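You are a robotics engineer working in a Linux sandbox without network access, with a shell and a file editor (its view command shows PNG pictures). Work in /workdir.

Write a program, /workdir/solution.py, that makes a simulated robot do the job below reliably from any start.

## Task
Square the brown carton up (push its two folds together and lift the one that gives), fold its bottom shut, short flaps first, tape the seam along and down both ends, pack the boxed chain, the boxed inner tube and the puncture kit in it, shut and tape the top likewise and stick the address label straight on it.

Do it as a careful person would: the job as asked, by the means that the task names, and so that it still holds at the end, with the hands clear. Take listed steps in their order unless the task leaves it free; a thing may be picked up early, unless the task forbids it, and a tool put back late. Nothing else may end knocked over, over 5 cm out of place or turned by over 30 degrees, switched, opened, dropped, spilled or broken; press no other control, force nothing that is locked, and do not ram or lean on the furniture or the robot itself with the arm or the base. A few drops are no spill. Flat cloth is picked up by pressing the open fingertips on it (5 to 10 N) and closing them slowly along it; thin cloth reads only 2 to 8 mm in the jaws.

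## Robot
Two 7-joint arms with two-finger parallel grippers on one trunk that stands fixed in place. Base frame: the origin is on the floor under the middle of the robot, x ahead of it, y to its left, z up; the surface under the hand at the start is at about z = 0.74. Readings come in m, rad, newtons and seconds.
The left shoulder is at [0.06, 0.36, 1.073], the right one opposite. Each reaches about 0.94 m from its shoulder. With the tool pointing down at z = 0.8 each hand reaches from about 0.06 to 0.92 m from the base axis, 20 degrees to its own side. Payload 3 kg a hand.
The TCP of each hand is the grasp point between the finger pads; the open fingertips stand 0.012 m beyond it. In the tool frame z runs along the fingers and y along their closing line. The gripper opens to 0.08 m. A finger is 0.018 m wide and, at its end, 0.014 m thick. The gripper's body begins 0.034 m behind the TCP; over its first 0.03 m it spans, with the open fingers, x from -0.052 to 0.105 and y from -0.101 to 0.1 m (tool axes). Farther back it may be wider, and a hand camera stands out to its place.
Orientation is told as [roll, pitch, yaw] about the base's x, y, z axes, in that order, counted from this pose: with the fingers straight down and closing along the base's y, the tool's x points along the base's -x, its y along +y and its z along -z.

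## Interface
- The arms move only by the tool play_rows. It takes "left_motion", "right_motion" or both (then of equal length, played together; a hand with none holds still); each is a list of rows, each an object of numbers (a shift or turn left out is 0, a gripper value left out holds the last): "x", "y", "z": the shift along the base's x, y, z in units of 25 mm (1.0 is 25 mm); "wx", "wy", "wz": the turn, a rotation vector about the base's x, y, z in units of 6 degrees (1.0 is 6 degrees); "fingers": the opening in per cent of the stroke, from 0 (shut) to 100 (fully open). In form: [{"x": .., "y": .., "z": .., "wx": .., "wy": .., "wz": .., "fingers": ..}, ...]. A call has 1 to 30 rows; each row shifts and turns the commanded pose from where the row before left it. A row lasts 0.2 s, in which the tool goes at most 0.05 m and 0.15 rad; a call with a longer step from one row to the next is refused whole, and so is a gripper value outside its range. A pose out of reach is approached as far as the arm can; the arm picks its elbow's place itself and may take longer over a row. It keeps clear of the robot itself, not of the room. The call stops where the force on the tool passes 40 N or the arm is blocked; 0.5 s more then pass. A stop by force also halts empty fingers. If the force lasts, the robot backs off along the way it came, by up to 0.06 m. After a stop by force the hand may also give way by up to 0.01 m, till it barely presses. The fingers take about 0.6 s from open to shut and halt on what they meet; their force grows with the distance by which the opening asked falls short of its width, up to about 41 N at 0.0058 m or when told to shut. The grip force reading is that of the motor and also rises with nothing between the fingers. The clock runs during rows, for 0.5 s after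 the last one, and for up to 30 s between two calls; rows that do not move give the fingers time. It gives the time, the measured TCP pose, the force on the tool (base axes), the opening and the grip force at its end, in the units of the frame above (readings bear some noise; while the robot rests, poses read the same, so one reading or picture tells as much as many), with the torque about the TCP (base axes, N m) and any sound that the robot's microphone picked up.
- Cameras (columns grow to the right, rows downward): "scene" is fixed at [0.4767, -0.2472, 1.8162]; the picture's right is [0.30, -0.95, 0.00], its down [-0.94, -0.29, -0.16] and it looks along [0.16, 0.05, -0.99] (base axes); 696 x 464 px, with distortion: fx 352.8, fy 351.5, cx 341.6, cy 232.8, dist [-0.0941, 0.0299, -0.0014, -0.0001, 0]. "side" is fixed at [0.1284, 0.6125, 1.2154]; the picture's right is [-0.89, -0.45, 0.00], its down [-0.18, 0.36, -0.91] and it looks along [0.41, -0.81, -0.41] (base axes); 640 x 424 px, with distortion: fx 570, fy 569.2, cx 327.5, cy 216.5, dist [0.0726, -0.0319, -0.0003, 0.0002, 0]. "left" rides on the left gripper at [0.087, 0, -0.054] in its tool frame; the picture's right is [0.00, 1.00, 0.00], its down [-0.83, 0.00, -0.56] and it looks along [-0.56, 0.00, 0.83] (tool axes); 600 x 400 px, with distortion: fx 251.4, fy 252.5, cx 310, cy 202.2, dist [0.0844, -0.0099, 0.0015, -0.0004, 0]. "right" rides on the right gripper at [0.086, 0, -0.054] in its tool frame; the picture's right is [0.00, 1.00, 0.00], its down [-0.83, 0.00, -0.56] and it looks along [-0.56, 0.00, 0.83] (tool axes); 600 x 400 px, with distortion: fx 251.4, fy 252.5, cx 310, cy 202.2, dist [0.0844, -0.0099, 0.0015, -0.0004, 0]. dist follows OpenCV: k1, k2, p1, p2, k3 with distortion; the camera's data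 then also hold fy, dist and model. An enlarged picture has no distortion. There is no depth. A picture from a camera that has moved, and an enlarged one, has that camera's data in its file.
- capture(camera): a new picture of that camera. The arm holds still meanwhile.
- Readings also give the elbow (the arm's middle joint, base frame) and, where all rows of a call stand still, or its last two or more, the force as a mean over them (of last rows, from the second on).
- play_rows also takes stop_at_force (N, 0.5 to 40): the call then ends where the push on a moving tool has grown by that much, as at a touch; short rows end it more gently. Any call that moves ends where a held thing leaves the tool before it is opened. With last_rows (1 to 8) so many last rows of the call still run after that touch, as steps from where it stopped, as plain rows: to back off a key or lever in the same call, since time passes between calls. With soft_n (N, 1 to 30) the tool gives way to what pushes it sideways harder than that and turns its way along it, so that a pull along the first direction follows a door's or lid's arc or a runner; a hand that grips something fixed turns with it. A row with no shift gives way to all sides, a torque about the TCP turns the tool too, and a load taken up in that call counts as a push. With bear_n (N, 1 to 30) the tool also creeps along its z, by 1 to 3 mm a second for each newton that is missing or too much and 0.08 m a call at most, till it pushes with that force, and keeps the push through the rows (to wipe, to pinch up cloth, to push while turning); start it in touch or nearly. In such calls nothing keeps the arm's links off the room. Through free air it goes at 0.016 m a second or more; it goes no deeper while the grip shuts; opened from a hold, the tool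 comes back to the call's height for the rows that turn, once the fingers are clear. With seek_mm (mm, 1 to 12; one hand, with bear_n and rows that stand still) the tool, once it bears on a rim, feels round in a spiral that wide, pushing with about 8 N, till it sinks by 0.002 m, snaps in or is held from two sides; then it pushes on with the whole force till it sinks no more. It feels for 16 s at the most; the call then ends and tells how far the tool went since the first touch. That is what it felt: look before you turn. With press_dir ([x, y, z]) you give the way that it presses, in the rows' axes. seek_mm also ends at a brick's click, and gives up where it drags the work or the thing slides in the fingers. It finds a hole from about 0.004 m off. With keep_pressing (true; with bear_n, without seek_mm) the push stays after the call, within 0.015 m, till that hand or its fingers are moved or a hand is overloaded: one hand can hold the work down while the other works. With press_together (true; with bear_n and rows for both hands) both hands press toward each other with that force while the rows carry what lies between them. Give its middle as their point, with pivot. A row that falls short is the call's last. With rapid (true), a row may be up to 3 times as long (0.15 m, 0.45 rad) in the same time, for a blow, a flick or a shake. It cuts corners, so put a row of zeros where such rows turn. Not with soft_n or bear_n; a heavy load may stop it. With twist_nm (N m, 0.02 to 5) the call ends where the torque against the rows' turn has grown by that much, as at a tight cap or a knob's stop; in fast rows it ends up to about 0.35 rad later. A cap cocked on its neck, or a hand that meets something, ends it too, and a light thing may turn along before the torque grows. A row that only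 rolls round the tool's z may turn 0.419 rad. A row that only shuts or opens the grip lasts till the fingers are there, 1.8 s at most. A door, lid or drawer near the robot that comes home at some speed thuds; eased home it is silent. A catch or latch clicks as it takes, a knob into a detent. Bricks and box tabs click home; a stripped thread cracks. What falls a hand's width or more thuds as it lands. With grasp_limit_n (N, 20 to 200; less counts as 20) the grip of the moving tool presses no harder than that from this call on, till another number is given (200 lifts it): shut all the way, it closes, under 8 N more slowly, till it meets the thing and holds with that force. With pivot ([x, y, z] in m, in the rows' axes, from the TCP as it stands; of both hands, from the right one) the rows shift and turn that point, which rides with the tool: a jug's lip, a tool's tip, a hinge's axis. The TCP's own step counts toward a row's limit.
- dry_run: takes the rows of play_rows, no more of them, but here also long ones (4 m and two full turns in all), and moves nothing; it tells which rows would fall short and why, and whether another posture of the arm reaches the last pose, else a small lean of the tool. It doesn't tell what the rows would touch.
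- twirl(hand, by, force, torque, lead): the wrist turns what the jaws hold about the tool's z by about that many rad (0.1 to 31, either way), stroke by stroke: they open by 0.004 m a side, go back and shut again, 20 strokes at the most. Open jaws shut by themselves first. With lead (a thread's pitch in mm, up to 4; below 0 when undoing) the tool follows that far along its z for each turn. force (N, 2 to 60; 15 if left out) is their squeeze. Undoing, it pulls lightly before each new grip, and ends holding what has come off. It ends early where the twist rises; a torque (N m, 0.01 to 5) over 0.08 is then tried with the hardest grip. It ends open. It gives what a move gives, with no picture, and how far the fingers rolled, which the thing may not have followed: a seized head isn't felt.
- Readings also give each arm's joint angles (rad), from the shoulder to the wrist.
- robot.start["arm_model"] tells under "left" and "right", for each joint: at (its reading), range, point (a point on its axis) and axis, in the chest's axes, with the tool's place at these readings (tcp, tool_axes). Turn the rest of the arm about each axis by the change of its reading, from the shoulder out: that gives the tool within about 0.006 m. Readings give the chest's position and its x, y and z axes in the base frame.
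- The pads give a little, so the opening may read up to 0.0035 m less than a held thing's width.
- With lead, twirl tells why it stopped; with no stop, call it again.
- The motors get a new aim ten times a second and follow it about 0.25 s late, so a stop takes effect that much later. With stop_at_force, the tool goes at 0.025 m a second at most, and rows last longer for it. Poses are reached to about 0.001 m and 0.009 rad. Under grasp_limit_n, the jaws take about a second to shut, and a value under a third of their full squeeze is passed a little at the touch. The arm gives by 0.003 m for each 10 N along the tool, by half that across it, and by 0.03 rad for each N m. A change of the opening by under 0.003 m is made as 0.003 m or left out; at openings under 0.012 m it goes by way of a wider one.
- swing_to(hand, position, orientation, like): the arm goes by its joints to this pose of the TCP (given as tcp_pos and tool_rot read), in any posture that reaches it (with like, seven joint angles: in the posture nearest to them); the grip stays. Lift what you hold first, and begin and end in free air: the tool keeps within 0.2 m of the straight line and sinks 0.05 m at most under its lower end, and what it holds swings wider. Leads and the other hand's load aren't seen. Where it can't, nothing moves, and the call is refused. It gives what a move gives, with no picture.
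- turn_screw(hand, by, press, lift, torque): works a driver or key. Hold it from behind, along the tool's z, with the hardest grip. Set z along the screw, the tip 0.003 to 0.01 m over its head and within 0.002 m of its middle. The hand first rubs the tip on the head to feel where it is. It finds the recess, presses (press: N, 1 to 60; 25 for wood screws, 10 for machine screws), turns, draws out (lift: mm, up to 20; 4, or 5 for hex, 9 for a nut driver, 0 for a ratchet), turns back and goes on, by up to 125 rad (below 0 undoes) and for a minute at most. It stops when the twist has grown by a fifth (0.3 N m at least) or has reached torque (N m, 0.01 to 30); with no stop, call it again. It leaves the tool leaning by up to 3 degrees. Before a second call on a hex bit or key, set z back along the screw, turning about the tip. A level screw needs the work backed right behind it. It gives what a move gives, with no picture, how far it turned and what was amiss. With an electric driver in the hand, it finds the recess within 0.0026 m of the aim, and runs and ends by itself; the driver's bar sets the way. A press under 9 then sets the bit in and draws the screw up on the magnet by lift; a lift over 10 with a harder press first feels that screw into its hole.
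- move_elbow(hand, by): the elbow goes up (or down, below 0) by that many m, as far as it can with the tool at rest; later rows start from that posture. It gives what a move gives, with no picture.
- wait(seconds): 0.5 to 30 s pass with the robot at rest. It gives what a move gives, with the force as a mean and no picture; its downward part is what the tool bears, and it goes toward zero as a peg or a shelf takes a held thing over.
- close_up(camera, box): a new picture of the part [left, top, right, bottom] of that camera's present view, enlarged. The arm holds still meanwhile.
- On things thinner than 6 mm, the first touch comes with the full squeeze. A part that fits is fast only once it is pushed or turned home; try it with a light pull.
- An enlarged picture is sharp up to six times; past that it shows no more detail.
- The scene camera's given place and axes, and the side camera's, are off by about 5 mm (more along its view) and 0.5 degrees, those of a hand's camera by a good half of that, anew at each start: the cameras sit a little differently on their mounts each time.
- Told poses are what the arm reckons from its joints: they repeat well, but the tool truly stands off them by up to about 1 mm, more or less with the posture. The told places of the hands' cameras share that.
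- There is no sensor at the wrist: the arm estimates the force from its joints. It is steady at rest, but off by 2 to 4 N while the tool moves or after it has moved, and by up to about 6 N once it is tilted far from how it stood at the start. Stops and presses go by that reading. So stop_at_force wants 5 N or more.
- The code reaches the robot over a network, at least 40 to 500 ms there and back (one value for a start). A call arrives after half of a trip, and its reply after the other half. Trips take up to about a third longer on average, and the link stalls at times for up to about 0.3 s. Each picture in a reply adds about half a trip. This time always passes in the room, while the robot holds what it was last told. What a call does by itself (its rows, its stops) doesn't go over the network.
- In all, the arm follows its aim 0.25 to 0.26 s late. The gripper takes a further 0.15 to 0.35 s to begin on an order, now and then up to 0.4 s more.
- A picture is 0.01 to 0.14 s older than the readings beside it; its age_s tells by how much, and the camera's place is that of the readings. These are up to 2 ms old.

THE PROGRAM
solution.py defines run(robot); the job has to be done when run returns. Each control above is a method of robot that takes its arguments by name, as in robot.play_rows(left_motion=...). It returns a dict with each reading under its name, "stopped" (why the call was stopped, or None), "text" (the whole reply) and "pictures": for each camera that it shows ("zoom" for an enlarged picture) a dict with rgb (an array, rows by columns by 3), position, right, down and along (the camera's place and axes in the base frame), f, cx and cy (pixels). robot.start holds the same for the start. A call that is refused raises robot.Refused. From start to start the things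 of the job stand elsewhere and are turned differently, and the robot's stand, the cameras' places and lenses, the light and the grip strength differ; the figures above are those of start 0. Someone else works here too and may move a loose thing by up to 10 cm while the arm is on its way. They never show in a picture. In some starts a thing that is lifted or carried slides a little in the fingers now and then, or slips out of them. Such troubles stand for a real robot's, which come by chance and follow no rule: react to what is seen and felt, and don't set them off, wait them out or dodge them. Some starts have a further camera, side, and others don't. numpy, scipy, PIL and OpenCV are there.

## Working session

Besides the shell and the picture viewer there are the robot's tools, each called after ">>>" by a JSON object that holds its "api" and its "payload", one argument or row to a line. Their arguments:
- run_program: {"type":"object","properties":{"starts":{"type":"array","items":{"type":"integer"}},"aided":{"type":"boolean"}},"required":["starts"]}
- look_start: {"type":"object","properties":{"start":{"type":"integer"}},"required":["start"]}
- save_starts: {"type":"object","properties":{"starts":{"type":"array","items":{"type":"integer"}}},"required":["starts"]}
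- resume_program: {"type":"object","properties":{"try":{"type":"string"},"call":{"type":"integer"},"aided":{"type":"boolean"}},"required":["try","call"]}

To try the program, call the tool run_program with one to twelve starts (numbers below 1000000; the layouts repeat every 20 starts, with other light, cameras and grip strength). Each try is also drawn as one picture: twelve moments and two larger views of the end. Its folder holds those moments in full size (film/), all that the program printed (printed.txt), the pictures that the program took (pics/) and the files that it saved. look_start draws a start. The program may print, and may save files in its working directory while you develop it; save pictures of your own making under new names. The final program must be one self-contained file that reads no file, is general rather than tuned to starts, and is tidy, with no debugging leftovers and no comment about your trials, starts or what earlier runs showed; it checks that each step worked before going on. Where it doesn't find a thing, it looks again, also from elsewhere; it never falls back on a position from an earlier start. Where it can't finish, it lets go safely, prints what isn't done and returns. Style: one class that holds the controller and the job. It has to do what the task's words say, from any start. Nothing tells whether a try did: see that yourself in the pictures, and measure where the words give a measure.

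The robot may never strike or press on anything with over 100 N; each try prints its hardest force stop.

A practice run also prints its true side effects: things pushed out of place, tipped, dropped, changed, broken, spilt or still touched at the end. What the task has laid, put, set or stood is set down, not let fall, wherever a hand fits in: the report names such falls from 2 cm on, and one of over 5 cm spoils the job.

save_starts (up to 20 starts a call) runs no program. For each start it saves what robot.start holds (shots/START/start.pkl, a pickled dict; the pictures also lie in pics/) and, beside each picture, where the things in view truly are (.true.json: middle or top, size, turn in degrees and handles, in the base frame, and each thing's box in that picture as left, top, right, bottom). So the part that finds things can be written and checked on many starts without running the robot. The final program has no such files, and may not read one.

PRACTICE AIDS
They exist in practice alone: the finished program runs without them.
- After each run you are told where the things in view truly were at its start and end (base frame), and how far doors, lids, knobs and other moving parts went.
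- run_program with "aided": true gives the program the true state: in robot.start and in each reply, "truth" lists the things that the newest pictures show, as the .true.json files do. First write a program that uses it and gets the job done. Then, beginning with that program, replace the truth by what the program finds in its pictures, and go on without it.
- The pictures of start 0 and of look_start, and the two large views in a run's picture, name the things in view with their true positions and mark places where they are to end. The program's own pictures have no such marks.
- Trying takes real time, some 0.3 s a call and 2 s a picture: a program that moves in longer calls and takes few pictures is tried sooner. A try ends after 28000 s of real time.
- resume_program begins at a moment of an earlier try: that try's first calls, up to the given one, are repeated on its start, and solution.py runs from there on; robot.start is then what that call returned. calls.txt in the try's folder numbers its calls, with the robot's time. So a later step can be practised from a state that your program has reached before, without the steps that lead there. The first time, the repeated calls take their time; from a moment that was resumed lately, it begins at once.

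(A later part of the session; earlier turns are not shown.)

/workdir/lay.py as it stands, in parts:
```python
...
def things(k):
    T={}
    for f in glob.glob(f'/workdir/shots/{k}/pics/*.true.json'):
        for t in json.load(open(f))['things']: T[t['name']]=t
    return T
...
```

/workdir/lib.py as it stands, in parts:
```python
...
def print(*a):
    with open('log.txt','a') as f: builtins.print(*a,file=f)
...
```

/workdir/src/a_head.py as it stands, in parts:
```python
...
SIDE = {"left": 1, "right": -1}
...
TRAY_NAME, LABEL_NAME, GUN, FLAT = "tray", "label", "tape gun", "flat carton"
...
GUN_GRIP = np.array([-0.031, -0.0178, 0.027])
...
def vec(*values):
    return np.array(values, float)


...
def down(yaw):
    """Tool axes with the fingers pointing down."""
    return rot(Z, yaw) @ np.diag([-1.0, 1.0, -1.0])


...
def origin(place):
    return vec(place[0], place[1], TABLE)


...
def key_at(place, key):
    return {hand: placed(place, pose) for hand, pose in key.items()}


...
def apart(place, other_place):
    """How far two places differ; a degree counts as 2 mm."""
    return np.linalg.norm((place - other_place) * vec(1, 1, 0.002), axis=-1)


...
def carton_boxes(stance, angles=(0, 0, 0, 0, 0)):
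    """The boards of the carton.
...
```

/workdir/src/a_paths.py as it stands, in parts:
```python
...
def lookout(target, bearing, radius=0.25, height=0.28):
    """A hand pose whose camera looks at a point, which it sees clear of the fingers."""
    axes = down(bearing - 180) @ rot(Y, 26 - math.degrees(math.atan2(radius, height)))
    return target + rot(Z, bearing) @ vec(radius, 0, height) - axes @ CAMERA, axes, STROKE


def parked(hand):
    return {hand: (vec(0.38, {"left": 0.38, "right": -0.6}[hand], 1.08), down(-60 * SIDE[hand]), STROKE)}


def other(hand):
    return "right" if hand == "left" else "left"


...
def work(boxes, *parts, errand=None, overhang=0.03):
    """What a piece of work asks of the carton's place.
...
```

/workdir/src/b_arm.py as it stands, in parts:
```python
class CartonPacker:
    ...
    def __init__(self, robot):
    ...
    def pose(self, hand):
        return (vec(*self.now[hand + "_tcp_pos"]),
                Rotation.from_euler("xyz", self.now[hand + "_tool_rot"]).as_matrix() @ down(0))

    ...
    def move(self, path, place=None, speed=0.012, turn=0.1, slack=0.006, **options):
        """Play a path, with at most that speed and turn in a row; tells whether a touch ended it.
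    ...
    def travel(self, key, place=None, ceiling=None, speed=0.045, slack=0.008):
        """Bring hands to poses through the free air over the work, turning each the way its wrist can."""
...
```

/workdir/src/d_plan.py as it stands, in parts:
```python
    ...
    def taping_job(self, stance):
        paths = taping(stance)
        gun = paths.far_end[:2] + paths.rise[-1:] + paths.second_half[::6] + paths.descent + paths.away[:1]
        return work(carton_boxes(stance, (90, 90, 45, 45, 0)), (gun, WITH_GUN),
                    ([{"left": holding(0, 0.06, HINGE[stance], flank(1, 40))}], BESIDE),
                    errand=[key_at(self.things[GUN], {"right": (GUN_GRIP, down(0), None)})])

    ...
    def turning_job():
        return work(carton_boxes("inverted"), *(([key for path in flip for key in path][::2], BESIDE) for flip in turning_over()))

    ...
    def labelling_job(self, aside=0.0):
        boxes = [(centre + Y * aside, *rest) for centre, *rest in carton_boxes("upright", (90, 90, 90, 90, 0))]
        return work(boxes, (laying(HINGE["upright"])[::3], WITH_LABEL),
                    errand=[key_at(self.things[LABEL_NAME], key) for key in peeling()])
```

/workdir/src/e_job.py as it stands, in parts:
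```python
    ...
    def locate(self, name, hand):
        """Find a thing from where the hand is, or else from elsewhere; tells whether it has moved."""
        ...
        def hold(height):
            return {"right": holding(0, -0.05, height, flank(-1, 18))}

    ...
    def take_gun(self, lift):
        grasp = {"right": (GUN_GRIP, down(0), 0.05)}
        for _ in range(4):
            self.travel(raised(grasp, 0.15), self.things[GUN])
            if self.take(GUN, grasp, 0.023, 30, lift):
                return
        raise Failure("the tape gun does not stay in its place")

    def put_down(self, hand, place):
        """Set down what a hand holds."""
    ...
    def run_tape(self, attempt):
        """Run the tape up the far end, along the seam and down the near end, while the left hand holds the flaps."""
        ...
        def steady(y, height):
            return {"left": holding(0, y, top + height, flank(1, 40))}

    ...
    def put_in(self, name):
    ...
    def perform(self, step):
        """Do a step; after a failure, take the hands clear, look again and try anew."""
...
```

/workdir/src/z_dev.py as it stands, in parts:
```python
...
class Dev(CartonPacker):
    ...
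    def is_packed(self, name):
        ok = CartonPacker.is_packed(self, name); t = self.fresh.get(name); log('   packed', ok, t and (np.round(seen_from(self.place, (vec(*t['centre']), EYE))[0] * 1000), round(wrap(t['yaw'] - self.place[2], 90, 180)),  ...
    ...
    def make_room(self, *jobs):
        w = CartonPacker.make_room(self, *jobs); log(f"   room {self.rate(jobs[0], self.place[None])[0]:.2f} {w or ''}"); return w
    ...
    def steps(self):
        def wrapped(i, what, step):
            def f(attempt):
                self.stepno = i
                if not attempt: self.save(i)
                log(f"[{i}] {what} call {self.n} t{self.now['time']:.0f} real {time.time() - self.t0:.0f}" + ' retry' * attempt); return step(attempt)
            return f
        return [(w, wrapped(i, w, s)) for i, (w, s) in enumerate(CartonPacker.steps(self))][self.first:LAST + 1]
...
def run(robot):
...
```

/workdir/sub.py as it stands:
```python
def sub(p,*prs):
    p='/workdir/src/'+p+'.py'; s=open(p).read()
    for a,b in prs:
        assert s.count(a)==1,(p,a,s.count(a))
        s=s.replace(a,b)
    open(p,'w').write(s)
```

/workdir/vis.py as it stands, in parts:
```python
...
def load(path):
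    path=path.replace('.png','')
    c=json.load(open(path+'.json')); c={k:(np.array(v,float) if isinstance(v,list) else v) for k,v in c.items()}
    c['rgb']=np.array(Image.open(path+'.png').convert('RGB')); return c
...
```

```bash
cd /workdir && cat src/z_dev.py build.py lg.sh sub.py
```

```text
# ---- development wrapper
import pickle, time, base64, traceback, builtins
def log(*a):
    with open('log.txt', 'a') as f: builtins.print(*a, file=f)
def fmt(p): return '(%.3f,%.3f,%.1f)' % tuple(p)
TN = {GUN: 'red tape gun', LABEL_NAME: 'address label', TRAY_NAME: 'order tray', FLAT: 'brown carton'}
class Dev(CartonPacker):
    stepno = 0; cuts = 0; former = None
    def call(self, control, **a):
        try: r = CartonPacker.call(self, control, **a)
        except self.robot.Refused as e: log('   REFUSED', control, str(e)[:200]); raise
        self.n += 1
        if control == 'capture' and self.lastc != 'capture': self.fresh = {}
        self.lastc = control
        for t in r.get('truth') or []:
            self.fresh[t['name']] = t
            if 'now' not in t and 'centre' in t and 'shirt' not in t['name'] and 'shorts' not in t['name'] and not (t['name'] == 'address label' and self.stepno == 16):
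                old = self.truth.get(t['name'])
                if old and np.linalg.norm(vec(*old['centre']) - t['centre']) > .012 and t['name'] not in ['brown carton'] + [TN.get(l[0], l[0]) for l in self.load.values()]:
                    log(f"   ~moved {t['name']} {old['centre']} y{old.get('yaw')} -> {t['centre']} y{t.get('yaw')} t{t.get('tilt')} call {self.n}")
            self.truth[t['name']] = t
        if r.get('stopped'): 'as much as was asked' in r['stopped'] and sys._getframe(2).f_code.co_name in ('put_down', 'square_up') or log(f"   stop call {self.n} {sys._getframe(2).f_code.co_name}: {r['stopped'][:130]}")
        for line in r.get('text', '').splitlines():
            if 'short by' in line or ('heard' in line and line.replace('heard:', '').replace('rip', '').replace('snap', '').strip(' ,')): log(f'   text {self.n} {sys._getframe(2).f_code.co_name}:', re.sub(r'hand out of reach.*\((row)', r'\1', line)[-110:])
        if control == 'swing_to': log(f"   swing {self.n} {a['hand']} -> {np.round(r[a['hand'] + '_joint angles'], 1)}")
        self.holds = {h: v for h, v in getattr(self, 'holds', {}).items() if h in self.load}
        for h, (name, _) in self.load.items():
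            t = [t for t in r.get('truth') or [] if t['name'] == TN.get(name, name)]
            if t and sys._getframe(1).f_code.co_name != 'grip':
                p, ax = self.pose(h); rel = np.r_[(vec(*t[0]['centre']) - p) @ ax * 1000, self.gap(h) * 1000]
                if h in self.holds and np.linalg.norm(rel - self.holds[h]) > (4 if name != GUN else 25): log(f'   SLIDE {self.n} {name} {np.round(self.holds[h], 1)} -> {np.round(rel, 1)} yaw {t[0]["yaw"]} tilt {t[0]["tilt"]}'); self.holds[h] = rel
                self.holds.setdefault(h, rel)
        T = {t['name']: t for t in r.get('truth') or []}; g = T.get('red tape gun'); c = T.get('brown carton')
        if g and c and self.stepno in (5, 14) and 'right_motion' in a and 'right' in self.load and g['tilt'] > 60 and self.stance in HINGE:
            hd = wrap(c['yaw'], self.place[2], 180); n = rot(Z, hd) @ Y; m = vec(*c['centre']); m = m + n * .077 * np.sign((origin(self.place) - m) @ n); pl = vec(*m[:2], hd)
            cc, hh = (seen_from(pl, (vec(*q), EYE))[0] for q in (g['centre'], g['handles'][0])); tcp = seen_from(pl, self.pose('right'))
            d = tcp[1] @ -X; tw = np.degrees(np.arcsin(np.clip((self.gap('right') - .022) / .0215, 0, 1))) * np.sign((vec(*g['centre']) - self.pose('right')[0]) @ self.pose('right')[1][:, 1] - .0172)
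            pit = np.degrees(np.arctan2(-d[0], -d[2])) - tw; ro = cc + rot(Y, pit) @ np.column_stack([-Z, X, -Y]) @ vec(*GUN_ROLLER[:2], 0) - Z * (HINGE[self.stance] + .002)
            log(f"   gun {self.n} {np.round(ro * 1000).astype(int)[::2]} p{pit:.0f} tw{tw:.0f} F{np.round(self.force('right') @ rot(Z, hd))[::2]} L{self.force('left')[2]:.0f}", ''.join(l[7:] for l in r['text'].splitlines() if 'heard' in l))
        hs = [h for h in SIDE if h + '_motion' in a or a.get('hand') == h]
        with open('trace.txt', 'a') as f:
            builtins.print(self.n, f"t{r.get('time', 0):.0f}/{time.time() - self.t0:.0f}", control, sys._getframe(2).f_code.co_name, sys._getframe(3).f_code.co_name, *[f"{h[0]} p{np.round(r[h + '_tcp_pos'], 3)} F{r[h + '_force']} g{r[h + '_finger_gap']} q{np.round(r[h + '_joint angles'], 2)}" for h in hs],
                           ' '.join(sorted(f"{t['name'][13]}{t['name'].split()[3][0].upper()}{t['now']:.0f}" for t in r.get('truth') or [] if 'now' in t)), [(t['name'][-4:], t['centre'], t['yaw'], t['tilt']) for t in r.get('truth') or [] if t['name'] in ['brown carton'] + [TN.get(l[0], l[0]) for l in self.load.values()]], file=f)
        return r
    def true_carton(self):
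        T = self.fresh
        if 'brown carton' not in T: return None
        c = T['brown carton']; f = vec(*c['centre']); spin = 90 * (self.stance in ('lying',))
        hd = self.place[2] if self.stance == 'on end' else wrap(c['yaw'] + spin, self.place[2], 180)
        if 'brown carton back wall' in T: m = (f + T['brown carton back wall']['centre']) / 2
        elif self.stance == 'lying': return None
        else:
            n = rot(Z, hd) @ Y; m = f + n * .077 * np.sign((origin(self.place) - f) @ n)
        if self.stance == 'on end':
            if 'brown carton back wall' in T:
                d = f - T['brown carton back wall']['centre']; hd = wrap(np.degrees(np.arctan2(d[1], d[0])) + 90, hd, 180)
            m = m + rot(Z, hd) @ X * .037
        place = vec(*m[:2], hd); ang = np.full(5, np.nan)
        if self.stance in HINGE:
            for t in T.values():
                if 'flap' in t['name'] and 'pivot' in t and t['pivot'][2] > TABLE + HINGE[self.stance] - .03:
                    p = seen_from(place, (vec(*t['pivot']), EYE))[0]
                    ang[int(p[0] > 0) if abs(p[0]) > .07 else 2 + int(p[1] > 0)] = t['now']
        for t in T.values():
            if t['name'].endswith('left wall') or t['name'].endswith('right wall'): ang[4] = t['now'] - 90
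        return place, ang
    def match_carton(self, views, stance, guess, angles, free, reach):
        t0 = time.time(); p, a, q = CartonPacker.match_carton(self, views, stance, guess, angles, free, reach)
        if self.former and angles is self.former[2]: log(f'      former {stance} {fmt(p)} q{q:.2f}'); return p, a, q
        tr = self.true_carton()
        pickle.dump(([SimpleNamespace(**{k: ({} if k == 'edges' else x) for k, x in vars(v).items()}) for v in views], stance, guess, angles, free, tr, self.things, self.clutter), open(f'view_{self.n:03d}.pkl', 'wb'))
        s = f"   see[{self.n}] {stance} r{reach} {fmt(p)} {np.round(a).astype(int)} q{q:.2f} dguess {np.round((p - guess) * (1000, 1000, 1)).astype(int)}"
        if tr:
            e = p - tr[0]; s += f" | err {np.round(e * (1000, 1000, 1), 1)} true {np.round(tr[1])}"
            bad = np.linalg.norm(e[:2]) > .005 or abs(e[2]) > 2.5 or q <= CARTON_FIT or np.nanmax(np.r_[0, abs(a - tr[1])[[i for i in free if i < 4]]]) > 7
            if bad: s += ' BAD'
            if bad and OVERRIDE: p, q = tr[0], .5; a = np.where(np.isnan(tr[1]) | (np.arange(5) == 4), angles, tr[1])
        log(s, f'{time.time() - t0:.0f}s'); return p, a, q
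    def recognise(self, name, views, hint, thing=None):
        p = CartonPacker.recognise(self, name, views, hint, thing); t = (self.fresh if len(views) < 5 else self.truth).get(TN.get(name, name))
        s = f"   rec[{self.n}] {name} {None if p is None else fmt(p)} q{self.quality:.2f}"
        if t and p is not None:
            tp = shifted(vec(*t['centre'][:2], t['yaw'] + 90 * (name in (FLAT, LABEL_NAME, TRAY_NAME))), 0, -.075 * (name == FLAT)); s += f" err {np.round(np.r_[(p - tp)[:2] * 1000, wrap(p[2] - tp[2], 0, 180)], 1)}"
        if len(views) < 5: pickle.dump(([SimpleNamespace(**{k: ({} if k == 'edges' else x) for k, x in vars(v).items()}) for v in views], name, hint, t, self.things, self.clutter), open(f'rec_{self.n:03d}.pkl', 'wb'))
        if len(views) < 5 or p is None: log(s)
        return p
    def measure_sag(self, o):
        h = CartonPacker.measure_sag(self, o); log('   sag', np.round(self.quality, 1), 'true', self.truth.get('red tape gun', {}).get('tilt'), 'grip', self.now['right_gripper_force']); return h
    def stays(self, name, place, hands):
        ok = CartonPacker.stays(self, name, place, hands); ok or log('   NOT staying', name); return ok
    def roller_lag(self):
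        l = CartonPacker.roller_lag(self); log('   lag', np.round(l * 1000, 1), self.now['right_force']); return l
    def tape_is_whole(self, views):
        pickle.dump(([SimpleNamespace(**{k: ({} if k == 'edges' else x) for k, x in vars(v).items()}) for v in views], self.stance, self.place), open(f'ends_{self.n:03d}.pkl', 'wb')); ok = CartonPacker.tape_is_whole(self, views); log('   tape', ok, f'seam {self.contrast[:20].min():.2f}', np.round(self.contrast[20:], 2)); return ok
    def find_label(self):
        l = CartonPacker.find_label(self); t = self.fresh.get('address label', {}); log('   label', None if l is None else (np.round(seen_from(self.place, (origin(l), EYE))[0][:2] * 1000), round(wrap(l[2] - self.place[2], 0, 180), 1)), t.get('centre'), t.get('yaw'), t.get('tilt')); return l
    def is_packed(self, name):
        ok = CartonPacker.is_packed(self, name); t = self.fresh.get(name); log('   packed', ok, t and (np.round(seen_from(self.place, (vec(*t['centre']), EYE))[0] * 1000), round(wrap(t['yaw'] - self.place[2], 90, 180)), t['tilt'])); return ok
    def best_place(self, jobs):
        t0 = time.time(); p = CartonPacker.best_place(self, jobs)
        log(f"   plan {fmt(self.place)} -> {fmt(p)}", np.round([self.rate(j, p[None])[0] for j in jobs], 2), f'{time.time() - t0:.0f}s'); return p
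    def make_room(self, *jobs):
        w = CartonPacker.make_room(self, *jobs); log(f"   room {self.rate(jobs[0], self.place[None])[0]:.2f} {w or ''}"); return w
    def save(self, number):
        pickle.dump({k: v for k, v in vars(self).items() if k not in ('robot', 'now')} | {'first': number, 'now': {k: v for k, v in self.now.items() if k not in ('pictures', 'truth', 'text', 'arm_model')}}, open(f'state_{number:02d}.pkl', 'wb'))
    def let_go(self):
        log('   FAIL', str(sys.exc_info()[1])[:90], [f.name + ':' + str(f.lineno) for f in traceback.extract_tb(sys.exc_info()[2])][1:])
        if STOP_ON_FAIL:
            try: self.call('capture', camera='side')
            except Exception: self.call('capture', camera='scene')
            raise SystemExit
        CartonPacker.let_go(self)
    def steps(self):
        def wrapped(i, what, step):
            def f(attempt):
                self.stepno = i
                if not attempt: self.save(i)
                log(f"[{i}] {what} call {self.n} t{self.now['time']:.0f} real {time.time() - self.t0:.0f}" + ' retry' * attempt); return step(attempt)
            return f
        return [(w, wrapped(i, w, s)) for i, (w, s) in enumerate(CartonPacker.steps(self))][self.first:LAST + 1]
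import sys
def run(robot):
    if STATE:
        d = Dev.__new__(Dev); vars(d).update(pickle.loads(base64.b64decode(STATE))); d.robot = robot; d.now.update(robot.start)
    else:
        d = Dev(robot); d.n = 0; d.first = 0; d.fresh = {}; d.lastc = ''; d.truth = {t['name']: t for t in robot.start.get('truth') or []}
    d.t0 = time.time()
    try: experiment(d) if 'experiment' in globals() else d.run()
    except SystemExit: pass
    except Exception: log(traceback.format_exc())
    log(f"END call {d.n} t{d.now['time']:.0f} real {time.time() - d.t0:.0f}")
"""build.py final | dev [run step] [last=N] [ov=0] [stop=0]"""
import sys,base64,pickle,glob
src=''.join(open(f'/workdir/src/{n}.py').read() for n in('a_head','a_paths','b_arm','c_see','d_plan','e_job'))
a=[x for x in sys.argv[2:] if '=' not in x]; kw=dict(x.split('=') for x in sys.argv[2:] if '=' in x)
if sys.argv[1]=='dev':
    st=b''
    if a:
        d=glob.glob(f'/workdir/runs/{a[0]}*')[0]; st=open(f'{d}/state_{int(a[1]):02d}.pkl','rb').read(); print('resume',d.split('/')[-1],'call',pickle.loads(st)['n'])
    src+=f"STATE={base64.b64encode(st)!r}\nLAST={kw.get('last',99)}\nOVERRIDE={kw.get('ov',1)}\nSTOP_ON_FAIL={kw.get('stop',1)}\n"+open('/workdir/src/z_dev.py').read()
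    if 'exp' in kw: src+=open(kw['exp']).read()
compile(src,'s','exec'); open('/workdir/solution.py','w').write(src); print(len(src.splitlines()),'lines')
#!/bin/bash
# lg.sh run : brief logs
for d in /workdir/runs/$1*; do echo "== $(basename $d)"; grep -v '^   room\|^   swing\|^   plan\|^   rec.*err\|^   see\|^      former\|^   gun\|^   lag\|^   sag' $d/log.txt | cat - <(grep 'BAD' $d/log.txt) | awk '/^\[/{s=$1; next} {print s,$0}' | sed 's/  */ /g' | cut -c1-${2:-210}; done
def sub(p,*prs):
    p='/workdir/src/'+p+'.py'; s=open(p).read()
    for a,b in prs:
        assert s.count(a)==1,(p,a,s.count(a))
        s=s.replace(a,b)
    open(p,'w').write(s)
```

```bash
cd /workdir && python3 - <<'E'
from sub import sub
sub('e_job',('''        self.move([steady(0.06, 0.03), steady(0.2, 0.13)], place, 0.025)
        self.put_down("right", self.gun_home)''','''        self.move([steady(0.06, 0.03), steady(0.2, 0.13)], place, 0.025)
        self.travel({"right": (self.pose("right")[0], down(self.gun_home[2]), None)}, slack=0.1)
        self.put_down("right", self.gun_home)'''))
E
python3 build.py dev 062_start9 14 ov=0 stop=0 last=14; grep -n "put_down\|travel" runs/067_start9/trace.txt | tail -5 | cut -c1-250
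```

```text
resume 062_start9 call 265
1813 lines
1:266 t674/3 play_rows travel run_tape l p[ 0.567 -0.103  0.95 ] F[-1.7, 1.9, 2.2] g0.0798 q[ 0.58  0.42  0.14  2.   -0.69  0.28  0.86] r p[ 0.38 -0.6   1.08] F[0.4, -0.3, -1.2] g0.08 q[-0.56 -0.46 -0.08  2.51 -0.04  1.09 -1.65] bB90 bT37 bW92 fT37 l
2:267 t674/4 play_rows travel run_tape l p[ 0.567 -0.104  0.93 ] F[-2.1, 0.4, 2.1] g0.0798 q[ 0.61  0.45  0.1   1.99 -0.73  0.25  0.9 ] r p[ 0.38 -0.6   1.08] F[1.2, 1.1, 0.8] g0.08 q[-0.56 -0.46 -0.08  2.51 -0.04  1.09 -1.66] bB90 bT37 bW92 fT37 lB9
4:269 t682/13 play_rows travel take_gun r p[ 0.393 -0.48   0.946] F[0.5, -0.3, 0.0] g0.0501 q[-0.91 -0.46  0.63  2.82  0.39  0.74  1.08] bB90 bT90 bW92 fT90 lB90 lT90 lW88 rB90 rT90 rW88 [('rton', [0.647, -0.058, 0.787], -26.0, 90)]
5:270 t683/14 play_rows travel take_gun r p[ 0.393 -0.48   0.916] F[-0.7, 1.2, 2.2] g0.0501 q[-0.93 -0.36  0.66  2.85  0.37  0.62  1.1 ] bB90 bT90 bW92 fT90 lB90 lT90 lW88 rB90 rT90 rW88 [('rton', [0.647, -0.058, 0.787], -26.0, 90)]
13:278 t695/35 play_rows travel run_tape r p[ 0.46  -0.432  0.934] F[-0.8, -0.1, 0.2] g0.0 q[-0.91 -0.24  0.69  2.68  0.69  0.71  1.01] bB90 bT86 bW92 fT86 lT90 lW88 rB90 rT90 rW88 [('rton', [0.647, -0.058, 0.787], -26.0, 90)]
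```

>>> {"api": "resume_program", "payload": {
  "try": "062_start9",
  "call": 265,
  "aided": true
}}

```text
start 9: the program ran to its end; ended at 779 s after 53 calls; force stops 0; side effects: none; picture: runs/068_start9/film.png
truly, at the start (base frame, m): brown carton middle [0.471, -0.064, 0.742], turned -90.0 degrees; boxed chain middle [0.463, 0.204, 0.757], turned 2.0 degrees; brown carton inside top [0.431, -0.064, 0.818], turned -90.0 degrees; boxed inner tube middle [0.461, 0.284, 0.766], turned 2.0 degrees; puncture kit middle [0.466, 0.124, 0.756], turned 2.0 degrees; address label middle [0.669, -0.331, 0.815], turned -116.0 degrees; folded orange t-shirt middle [0.71, 0.307, 0.771], turned -89.0 degrees; label feeder middle [0.693, -0.343, 0.777], turned -116.0 degrees; folded orange t-shirt middle [0.718, 0.312, 0.75], turned -91.0 degrees; brown carton back top flap middle [0.554, -0.214, 0.751], turned to 0.0 degrees (shut 90.0, open 0.0); brown carton right top flap middle [0.55, -0.249, 0.744], turned to -0.0 degrees (shut 90.0, open 0.0); order tray middle [0.463, 0.204, 0.747], turned -88.0 degrees; brown carton back wall middle [0.47, -0.214, 0.751], turned to 178.0 degrees (shut 90.0, open 0.0); brown carton right wall middle [0.47, -0.249, 0.744], turned to 2.0 degrees (shut 90.0, open 0.0); brown carton back bottom flap middle [0.386, -0.213, 0.751], turned to 0.0 degrees (shut 90.0, open 0.0); brown carton right bottom flap middle [0.39, -0.248, 0.744], turned to -0.0 degrees (shut 90.0, open 0.0)
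truly, at the end (base frame, m): brown carton middle [0.648, -0.058, 0.787], turned -25.0 degrees; address label middle [0.669, -0.331, 0.815], turned -116.0 degrees; brown carton right top flap middle [0.682, -0.161, 0.829], turned to 90.0 degrees (shut 90.0, open 0.0); brown carton right wall middle [0.717, -0.177, 0.787], turned to 88.3 degrees (shut 90.0, open 0.0); brown carton back top flap middle [0.602, -0.164, 0.833], turned to 90.2 degrees (shut 90.0, open 0.0); brown carton left top flap middle [0.55, -0.096, 0.829], turned to 90.0 degrees (shut 90.0, open 0.0); brown carton front top flap middle [0.631, -0.093, 0.833], turned to 90.3 degrees (shut 90.0, open 0.0); label feeder middle [0.693, -0.343, 0.777], turned -116.0 degrees; brown carton left wall middle [0.515, -0.081, 0.787], turned to 88.3 degrees (shut 90.0, open 0.0); brown carton back wall middle [0.585, -0.199, 0.787], turned to 91.7 degrees (shut 90.0, open 0.0); carton leaflet middle [0.972, -0.155, 0.873], turned -87.0 degrees; red tape gun middle [0.38, -0.127, 0.769], turned -113.0 degrees; brown carton back bottom flap middle [0.602, -0.164, 0.742], turned to 90.0 degrees (shut 90.0, open 0.0); order tray middle [0.463, 0.204, 0.747], turned -88.0 degrees; orange t-shirt middle [0.984, -0.505, 0.775], its own corners (two of the hem, then the upper outer ends) [[0.903, -0.5, 0.742], [0.979, -0.482, 0.741], [1.0, -0.603, 0.741], [0.923, -0.432, 0.743]], the middle of its top edge [1.076, -0.557, 0.742], 17% lying open; folded blue shorts middle [0.711, -0.61, 0.764], turned -89.0 degrees
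truly, parts that move: brown carton back top flap turns from 90 (shut) to 0 (open) degrees: 0 at the start, 0 to 90.3 on the way, 90.2 at the end; brown carton right top flap turns from 90 (shut) to 0 (open) degrees: -0 at the start, -0 to 90 on the way, 90 at the end; brown carton back wall turns from 90 (shut) to 0 (open) degrees: 178 at the start, 91.7 to 178 on the way, 91.7 at the end; brown carton right wall turns from 90 (shut) to 0 (open) degrees: 2 at the start, 2 to 88.3 on the way, 88.3 at the end; brown carton back bottom flap turns from 90 (shut) to 0 (open) degrees: 0 at the start, 0 to 90 on the way, 90 at the end; brown carton right bottom flap turns from 90 (shut) to 0 (open) degrees: -0 at the start, -0 to 89.7 on the way, 89.7 at the end; brown carton front top flap turns from 90 (shut) to 0 (open) degrees: 36.8 at the start, 36.8 to 90.3 on the way, 90.3 at the end; brown carton left top flap turns from 90 (shut) to 0 (open) degrees: 87.6 at the start, 87.6 to 90 on the way, 90 at the end
The carton is packed, taped and labelled.
```

```bash
cd /workdir && cat runs/068_start9/log.txt | cut -c1-220; grep -n "put_down\|travel" runs/068_start9/trace.txt | tail -14 | cut -c1-200
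```

```text
[14] tape the top call 265 t670 real 0
   room 1.00 
   rec[272] tape gun (0.403,-0.516,-98.8) q0.53 err [-0.1 -0.3 -0.8]
   rec[274] tape gun (0.404,-0.516,-98.5) q0.52 err [ 0.6 -0.2 -0.5]
   gun 278 [153  40] p-0 tw-0 F[-4. -3.] L15 
   gun 279 [153  40] p-0 tw-0 F[-4. -4.] L14 
   sag [2.6 0.6] true 90 grip 33.1
   gun 281 [147 -41] p-0 tw0 F[-3. -4.] L15 
   gun 282 [131 -41] p-1 tw0 F[ 2. -4.] L15 rip
   lag [ 4.6 -0.7  0.5] [1.6, -1.7, -4.4]
   gun 283 [128  -1] p2 tw5 F[ 2. -4.] L14 rip
   gun 284 [115  16] p-0 tw0 F[-3. -3.] L15 
   sag [1.  0.7] true 88 grip 33.3
   gun 286 [106  11] p0 tw-0 F[-2. -1.] L14 
   lag [-0.1 -0.6  2.7] [-1.5, 1.3, -0.7]
   gun 287 [ 2 11] p0 tw-0 F[-1.  5.] L14 rip, rip, rip
   gun 291 [-103   13] p-60 tw0 F[-3.  6.] L15 rip, rip, rip
   gun 292 [-134   -8] p-65 tw-0 F[-4. -2.] L14 
   lag [-0.8 -1.   0.5] [-3.9, 0.9, -2.1]
   gun 293 [-121  -32] p-70 tw-1 F[-11.  -3.] L12 rip
   gun 294 [-120  -36] p-45 tw-1 F[-10.  -4.] L13 
   gun 295 [-121  -36] p-39 tw-1 F[-9. -4.] L12 snap
   gun 296 [-179   41] p-25 tw-0 F[-4. -7.] L14 
   ~moved red tape gun [0.427, -0.061, 1.049] y-98.0 -> [0.383, -0.129, 0.773] y-115.0 t4 call 300
   stop call 300 travel: stopped in row 7 (right hand): the held thing left the tool; the commanded pose is now the measured one
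   text 300 travel: heard: thud
   FAIL stopped in row 7 (right hand): the held thing left the tool; the commanded pose is now the ['f:1800', 'tape:1470', 'run_tape:1463', 'put_down:1353', 'travel:648', 'move:589']
   swing 305 left -> [-0.1 -0.7  0.   2.7  0.   1.2 -1.1]
   see[310] upright r0.018 (0.618,-0.129,-25.0) [90 90 90 90  0] q0.27 dguess [-1 -1  1] | err [ 1.4 -0.7  0. ] true [90. 90. 90. 90. -2.] 2s
      former upright (0.617,-0.129,-24.7) q0.19
[14] tape the top call 310 t768 real 154 retry
   see[314] upright r0.018 (0.618,-0.129,-25.0) [90 90 90 90  0] q0.26 dguess [0 0 0] | err [ 1.4 -0.7  0. ] true [90. 90. 90. 90. -2.] 2s
   tape True seam 0.60 [0.82 0.73 0.83 0.75 0.69 0.76]
END call 318 t778 real 165
14:279 t700/43 play_rows travel run_tape r p[ 0.78  -0.204  1.048] F[-4.1, 0.6, -4.0] g0.0218 q[-0.62  0.68  0.78  1.76  1.58  0.91  0.74] bB90 bT90 bW92 fT90 lT90 lW88 rB90 rT90 rW88 [('rton', [0.647
33:298 t745/131 play_rows travel run_tape r p[ 0.414 -0.027  1.047] F[-0.6, -0.8, -5.6] g0.0218 q[-0.7  -0.73  1.29  2.26  0.75  1.23  1.9 ] bB90 bT90 bW92 fT90 lT90 lW88 rB90 rT90 rW88 [('rton', [0.6
34:299 t746/132 play_rows travel run_tape r p[ 0.415 -0.026  1.046] F[-0.3, -0.9, -3.6] g0.0218 q[-0.7  -0.73  1.29  2.26  0.75  1.23  1.91] bB90 bT90 bW92 fT90 lT90 lW88 rB90 rT90 rW88 [('rton', [0.6
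35:300 t748/135 play_rows travel put_down r p[ 0.405 -0.208  1.013] F[-0.2, 0.5, -0.9] g0.0 q[-0.61 -0.8   0.99  2.64  0.73  1.14  1.55] bB90 bT90 bW92 fT90 lT90 lW88 rB90 rT90 rW88 [('rton', [0.648, 
38:303 t756/142 play_rows travel let_go l p[0.379 0.38  1.08 ] F[1.3, 0.1, 0.9] g0.08 q[-2.25  1.07  2.37  2.67 -0.67  1.43 -0.49] r p[ 0.379 -0.6    1.08 ] F[-0.8, -0.2, -0.2] g0.08 q[-0.41 -0.47 -0.
39:304 t757/143 play_rows untwist travel l p[0.378 0.38  1.08 ] F[1.2, 1.0, 1.1] g0.08 q[-2.26  1.08  2.37  2.67 -0.67  1.43 -0.49]  [('rton', [0.648, -0.058, 0.787], -25.0, 90)]
40:305 t762/146 swing_to untwist travel l p[0.38 0.38 1.08] F[1.3, -0.1, 0.0] g0.08 q[-0.08 -0.74  0.02  2.72  0.01  1.17 -1.12]  [('rton', [0.648, -0.058, 0.787], -25.0, 90)]
41:306 t763/147 play_rows travel let_go l p[0.379 0.38  1.08 ] F[1.3, -0.7, 0.0] g0.08 q[-0.08 -0.75  0.02  2.72  0.01  1.17 -1.12] r p[ 0.379 -0.6    1.08 ] F[-0.2, 0.0, -0.2] g0.08 q[-0.41 -0.47 -0.
42:307 t767/150 play_rows travel watch l p[0.555 0.011 1.08 ] F[-0.2, 1.2, 0.7] g0.08 q[ 0.22  0.06  0.37  2.05  0.17  0.81 -0.65] r p[ 0.682 -0.265  1.08 ] F[-1.3, -0.1, 0.0] g0.08 q[ 0.02  0.3   0.0
43:308 t768/150 play_rows travel watch l p[0.555 0.011 1.08 ] F[-0.5, 1.0, 1.0] g0.08 q[ 0.22  0.06  0.37  2.05  0.17  0.81 -0.65] r p[ 0.682 -0.265  1.08 ] F[-1.9, 0.0, -0.2] g0.08 q[ 0.02  0.3   0.0
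46:311 t771/156 play_rows travel watch l p[0.554 0.008 1.08 ] F[0.8, 1.2, 0.9] g0.08 q[ 0.22  0.06  0.37  2.05  0.17  0.81 -0.65] r p[ 0.682 -0.266  1.08 ] F[-1.7, 0.0, 0.8] g0.08 q[ 0.02  0.3   0.06 
47:312 t772/157 play_rows travel watch l p[0.554 0.008 1.08 ] F[0.7, 1.2, 0.9] g0.08 q[ 0.22  0.06  0.37  2.05  0.17  0.81 -0.65] r p[ 0.682 -0.266  1.08 ] F[-1.7, 0.0, 0.9] g0.08 q[ 0.02  0.3   0.06 
50:315 t777/163 play_rows travel look_at_ends l p[ 0.448 -0.035  1.   ] F[0.2, 0.2, -0.4] g0.08 q[ 0.34  0.01  0.46  2.32 -0.09  0.58  0.26] r p[ 0.754 -0.228  0.958] F[-0.2, 1.0, -0.7] g0.08 q[ 0.04 
51:316 t778/164 play_rows travel look_at_ends l p[ 0.448 -0.035  1.   ] F[0.2, 0.3, -0.4] g0.08 q[ 0.34  0.01  0.46  2.32 -0.09  0.58  0.26] r p[ 0.754 -0.227  0.957] F[-1.1, -0.1, -0.7] g0.08 q[ 0.05
```

View /workdir/runs/068_start9/film.png

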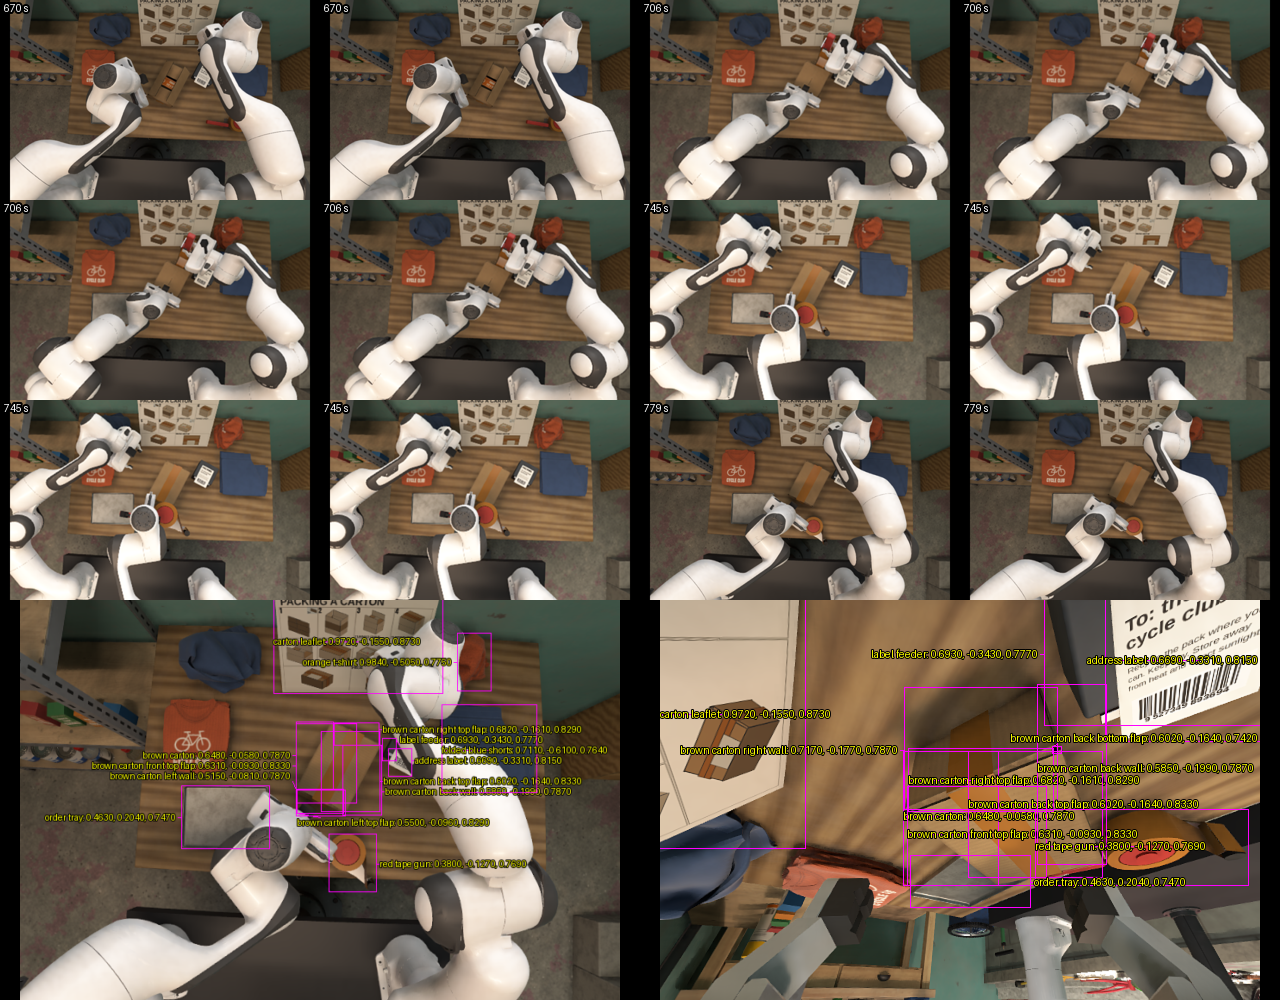

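```bash
cd /workdir && for f in runs/05[89]*/log.txt runs/06*/log.txt; do grep -H -B1 -A1 "stop call.*held thing left" $f | cut -c1-200 | sed 's/log.txt//; s/the commanded pose is now the measured one//'; done; grep -c SLIDE runs/06[12]*/log.txt | tr '\n' ' '; grep -h SLIDE runs/06[12]*/log.txt | head -20
```

```text
runs/058_start1/-   rec[155] tape gun (0.621,-0.558,-107.9) q0.57 err [-0.1 -1.4 -0.9]
runs/058_start1/:   stop call 160 travel: stopped in row 5 (right hand): the held thing left the tool; 
runs/058_start1/-   SLIDE 160 tape gun [-30.4  16.7  -1.9  21.8] -> [-15.3   7.5 135.9   2.9] yaw -128.0 tilt 0
runs/058_start8/-   rec[254] tape gun (0.506,-0.469,-93.6) q0.55 err [-0.1  0.4 -0.6]
runs/058_start8/:   stop call 259 travel: stopped in row 1 (right hand): the held thing left the tool; 
runs/058_start8/-   SLIDE 259 tape gun [-28.2  12.2  38.5  23.4] -> [-28.   12.   43.6   0. ] yaw -94.0 tilt 0
runs/059_start9/-   rec[214] boxed inner tube (0.461,0.285,1.9) q0.57 err [ 0.4  0.5 -0.1]
runs/059_start9/:   stop call 219 travel: stopped in row 5 (left hand): the held thing left the tool; 
runs/059_start9/-   SLIDE 219 boxed inner tube [-6.  -0.4 20.3 44.1] -> [-53.1  -6.9 178.1  36.9] yaw -1.0 tilt 0
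--
runs/059_start9/-   FAIL stopped in row 2 (right hand): the force on the tool passed its limit at 43 N (the reading ['f:1682', 'tape:1392', 'move:570']
runs/059_start9/:   stop call 369 travel: stopped in row 20 (right hand): the held thing left the tool; 
runs/059_start9/-   text 369 travel: heard: snap, thud
runs/061_start1/-   ~moved puncture kit [0.632, 0.142, 0.796] y-4.0 -> [0.627, 0.146, 0.756] y0.0 t0 call 200
runs/061_start1/:   stop call 200 travel: stopped in row 5 (right hand): the held thing left the tool; 
runs/061_start1/-   FAIL stopped in row 5 (right hand): the held thing left the tool; the commanded pose is now the ['f:1719', 'pack:1466', 'put_in:1481', 'travel:631', 'move:572']
runs/061_start9/-   ~moved red tape gun [0.404, -0.516, 1.032] y-98.0 -> [0.377, -0.507, 0.769] y-88.0 t0 call 177
runs/061_start9/:   stop call 177 travel: stopped in row 8 (right hand): the held thing left the tool; 
runs/061_start9/-   FAIL stopped in row 8 (right hand): the held thing left the tool; the commanded pose is now the ['f:1719', 'tape:1397', 'put_down:1305', 'travel:635', 'move:572']
runs/062_start1/-   rec[260] boxed chain (0.638,0.224,-4.3) q0.68 err [-0.3  0.6 -0.3]
runs/062_start1/:   stop call 263 step: stopped in row 4 (left hand): the held thing left the tool; 
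runs/062_start1/-   FAIL stopped in row 4 (left hand): the held thing left the tool; the commanded pose is now the  ['f:1789', 'pack:1534', 'put_in:1544', 'take:1332', 'step:604', 'move:588']
runs/067_start9/-   ~moved red tape gun [0.402, -0.516, 0.808] y-99.0 -> [0.38, -0.476, 0.769] y-59.0 t0 call 278
runs/067_start9/:   stop call 278 travel: stopped in row 9 (right hand): the held thing left the tool; 
runs/067_start9/-   FAIL stopped in row 9 (right hand): the held thing left the tool; the commanded pose is now the ['f:1799', 'tape:1469', 'run_tape:1433', 'travel:648', 'move:589']
runs/068_start9/-   ~moved red tape gun [0.427, -0.061, 1.049] y-98.0 -> [0.383, -0.129, 0.773] y-115.0 t4 call 300
runs/068_start9/:   stop call 300 travel: stopped in row 7 (right hand): the held thing left the tool; 
runs/068_start9/-   text 300 travel: heard: thud
runs/061_start0/log.txt:0 runs/061_start1/log.txt:1 runs/061_start10/log.txt:0 runs/061_start12/log.txt:0 runs/061_start13/log.txt:0 runs/061_start14/log.txt:0 runs/061_start2/log.txt:0 runs/061_start6/log.txt:0 runs/061_start7/log.txt:0 runs/061_start9/log.txt:2 runs/062_start0/log.txt:0 runs/062_start1/log.txt:0 runs/062_start14/log.txt:0 runs/062_start15/log.txt:0 runs/062_start16/log.txt:0 runs/062_start17/log.txt:0 runs/062_start18/log.txt:0 runs/062_start19/log.txt:0 runs/062_start7/log.txt:0 runs/062_start9/log.txt:2    SLIDE 263 boxed chain [-3.7 -1.1 10.5 51.8] -> [-3.8 -0.  14.4 51.8] yaw -94.0 tilt 0
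   SLIDE 309 boxed inner tube [24.9 -0.2 27.2 44.2] -> [34.4 -0.4  6.8 44.3] yaw -117.0 tilt 42
   SLIDE 310 boxed inner tube [34.4 -0.4  6.8 44.3] -> [34.7 -0.1 -0.1 44.2] yaw -117.0 tilt 54
   SLIDE 190 puncture kit [-3.1 -0.7  9.6 39. ] -> [-3.  -0.2 14.7 38.7] yaw 64.0 tilt 28
   SLIDE 235 boxed chain [-2.5  0.  10.5 51.9] -> [-4.3 -0.2 15.9 51.9] yaw -116.0 tilt 0
```

```bash
cd /workdir && python3 - <<'E'
from sub import sub
sub('b_arm',('''            self.load.pop(hand, None)
        return reply
''','''            if hand in self.load:
                name, (position, hold) = self.load.pop(hand)
                turn = self.pose(hand)[1] @ hold.T
                self.things[name] = vec(*(self.pose(hand)[0] - turn @ position)[:2], math.degrees(math.atan2(*turn[1::-1, 0])))
        return reply
'''))
sub('d_plan',('''                    errand=[key_at(self.things[GUN], {"right": (GUN_GRIP, down(0), None)})])
''','''                    errand=self.gun_errand())

    def gun_errand(self):
        return [key_at(self.things[GUN], {"right": (GUN_GRIP, down(0), None)})]
'''))
sub('e_job',('''    def locate(self, name, hand):
        """Find a thing from where the hand is, or else from elsewhere; tells whether it has moved."""
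        before = self.things[name]
        for bearing in (None, 180, 180 + 70 * -SIDE[hand]):
''','''    def locate(self, name, hand, bearings=(None, 180, 250, 110)):
        """Find a thing from where the hand is, or else from elsewhere; tells whether it has moved."""
        before = self.things[name]
        for bearing in bearings:
'''),
('''self.travel({hand: lookout(origin(before), bearing, 0.12, 0.34)}, slack=0.1)''','''self.travel({hand: lookout(origin(before), -SIDE[hand] * bearing, 0.12, 0.34)}, slack=0.1)'''),
('''    def stays(self, name, place, hands):''','''    def search(self, name):
        """Find a thing that may have fallen out of a hand."""
        hand = "left" if self.things[name][1] > 0 else "right"
        self.travel(parked(other(hand)))
        self.locate(name, hand, (180, 250, 110))

    def stays(self, name, place, hands):'''),
('''            if apart(self.things[GUN], self.gun_home) < 0.03:
                return
            self.take_gun(0.015)
''','''            if apart(self.things[GUN], self.gun_home) < 0.03:
                return
            self.make_room(work(carton_boxes(self.stance, self.angles), errand=self.gun_errand()), self.after_taping())
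            self.travel(parked("left"))
            self.take_gun(0.015)
'''),
('''        self.make_room(self.taping_job(stance), self.turning_job() if stance == "inverted" else self.labelling_job())
''','''        self.make_room(self.taping_job(stance), self.after_taping())
'''),
('''    def is_taped(self):''','''    def after_taping(self):
        return self.turning_job() if self.stance == "inverted" else self.labelling_job()

    def is_taped(self):'''),
('''        if not (attempt and self.is_taped()):
            self.run_tape(attempt)
''','''        if attempt:
            self.search(GUN)
        if not (attempt and self.is_taped()):
            self.run_tape(attempt)
'''),
('''        if not (attempt and self.is_packed(name)):
            self.put_in(name)
''','''        if not (attempt and self.is_packed(name)):
            if attempt:
                self.search(name)
            self.put_in(name)
'''),
)
E
grep -n "def work" -A16 src/a_paths.py | head -30
```

```text
204:def work(boxes, *parts, errand=None, overhang=0.03):
205-    """What a piece of work asks of the carton's place.
206-
207-    parts are (path, rough posture); an errand is a path in the base frame that must pass the carton.
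208-    """
209-    hands = [box for path, _ in parts for key in path for p, axes, opening in key.values()
210-             for box in hand_boxes((p, axes), STROKE if opening is None else opening)]
211-    points = outline(hands + boxes, 0.012, 0)[0]
212-    points = points[np.argsort(points[:, 2])]
213-    points = points[np.unique(np.round(points[:, :2] / 0.012), axis=0, return_index=True)[1]]
214-    visitors = [box for key in errand or () for p, axes, _ in key.values() for box in hand_boxes((p, axes), STROKE)]
215-    wrists = [[key[hand][0] - 0.25 * key[hand][1][:, 2] for hand in SIDE] for path, _ in parts for key in path if len(key) > 1]
216-    return SimpleNamespace(parts=parts, wrists=np.reshape(wrists, (-1, 2, 3)), low=points[points[:, 2] < 0.1], carton=outline(boxes, 0.015)[0],
217-                           visitors=visitors, overhang=overhang)
218-
219-
```

```bash
cd /workdir && python3 - <<'E'
from sub import sub
sub('e_job',('''        if attempt:
            self.search(GUN)
        if not (attempt and self.is_taped()):
            self.run_tape(attempt)
''','''        if not (attempt and self.is_taped()):
            if attempt:
                self.search(GUN)
            self.run_tape(attempt)
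'''),
('''                ("tape the bottom", self.tape),
''','''                ("tape the bottom", self.tape),
                ("put the tape gun aside", self.return_gun),
'''),
('''        steps = self.steps()
        for number, (_, step) in enumerate(steps):
            try:
                self.perform(step)
            except (Failure, self.robot.Refused) as trouble:
                print(f"Stopped, since {trouble}. Not done: " + "; ".join(what for what, _ in steps[number:]) + ".")
                return
''','''        steps = self.steps()
        for number, (what, step) in enumerate(steps):
            try:
                self.perform(step)
            except (Failure, self.robot.Refused) as trouble:
                if step != self.return_gun:
                    print(f"Stopped, since {trouble}. Not done: " + "; ".join(rest for rest, _ in steps[number:]) + ".")
                    return
                print(f"Not done, since {trouble}: {what}.")
'''))
sub('z_dev',('self.stepno == 16','self.stepno == 17'),('self.stepno in (5, 14)','self.stepno in (5, 15)'),
("            def f(attempt):\n","            def f(attempt):\n"),
("    def perform" if False else "    def steps(self):\n        def wrapped(i, what, step):\n","    def steps(self):\n        def wrapped(i, what, step):\n"),
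("            return f\n","            return Step(f, step)\n"),
("class Dev(CartonPacker):\n","class Step:\n    def __init__(s, f, g): s.f, s.g = f, g\n    def __call__(s, a): return s.f(a)\n    def __eq__(s, o): return s.g == o\nclass Dev(CartonPacker):\n"))
E
cat > /tmp/e.py <<'E'
def experiment(d):
    d.first = 15; d.run()
E
python3 build.py dev 062_start9 14 ov=0 stop=0 last=16 exp=/tmp/e.py
```

```text
resume 062_start9 call 265
1843 lines
```

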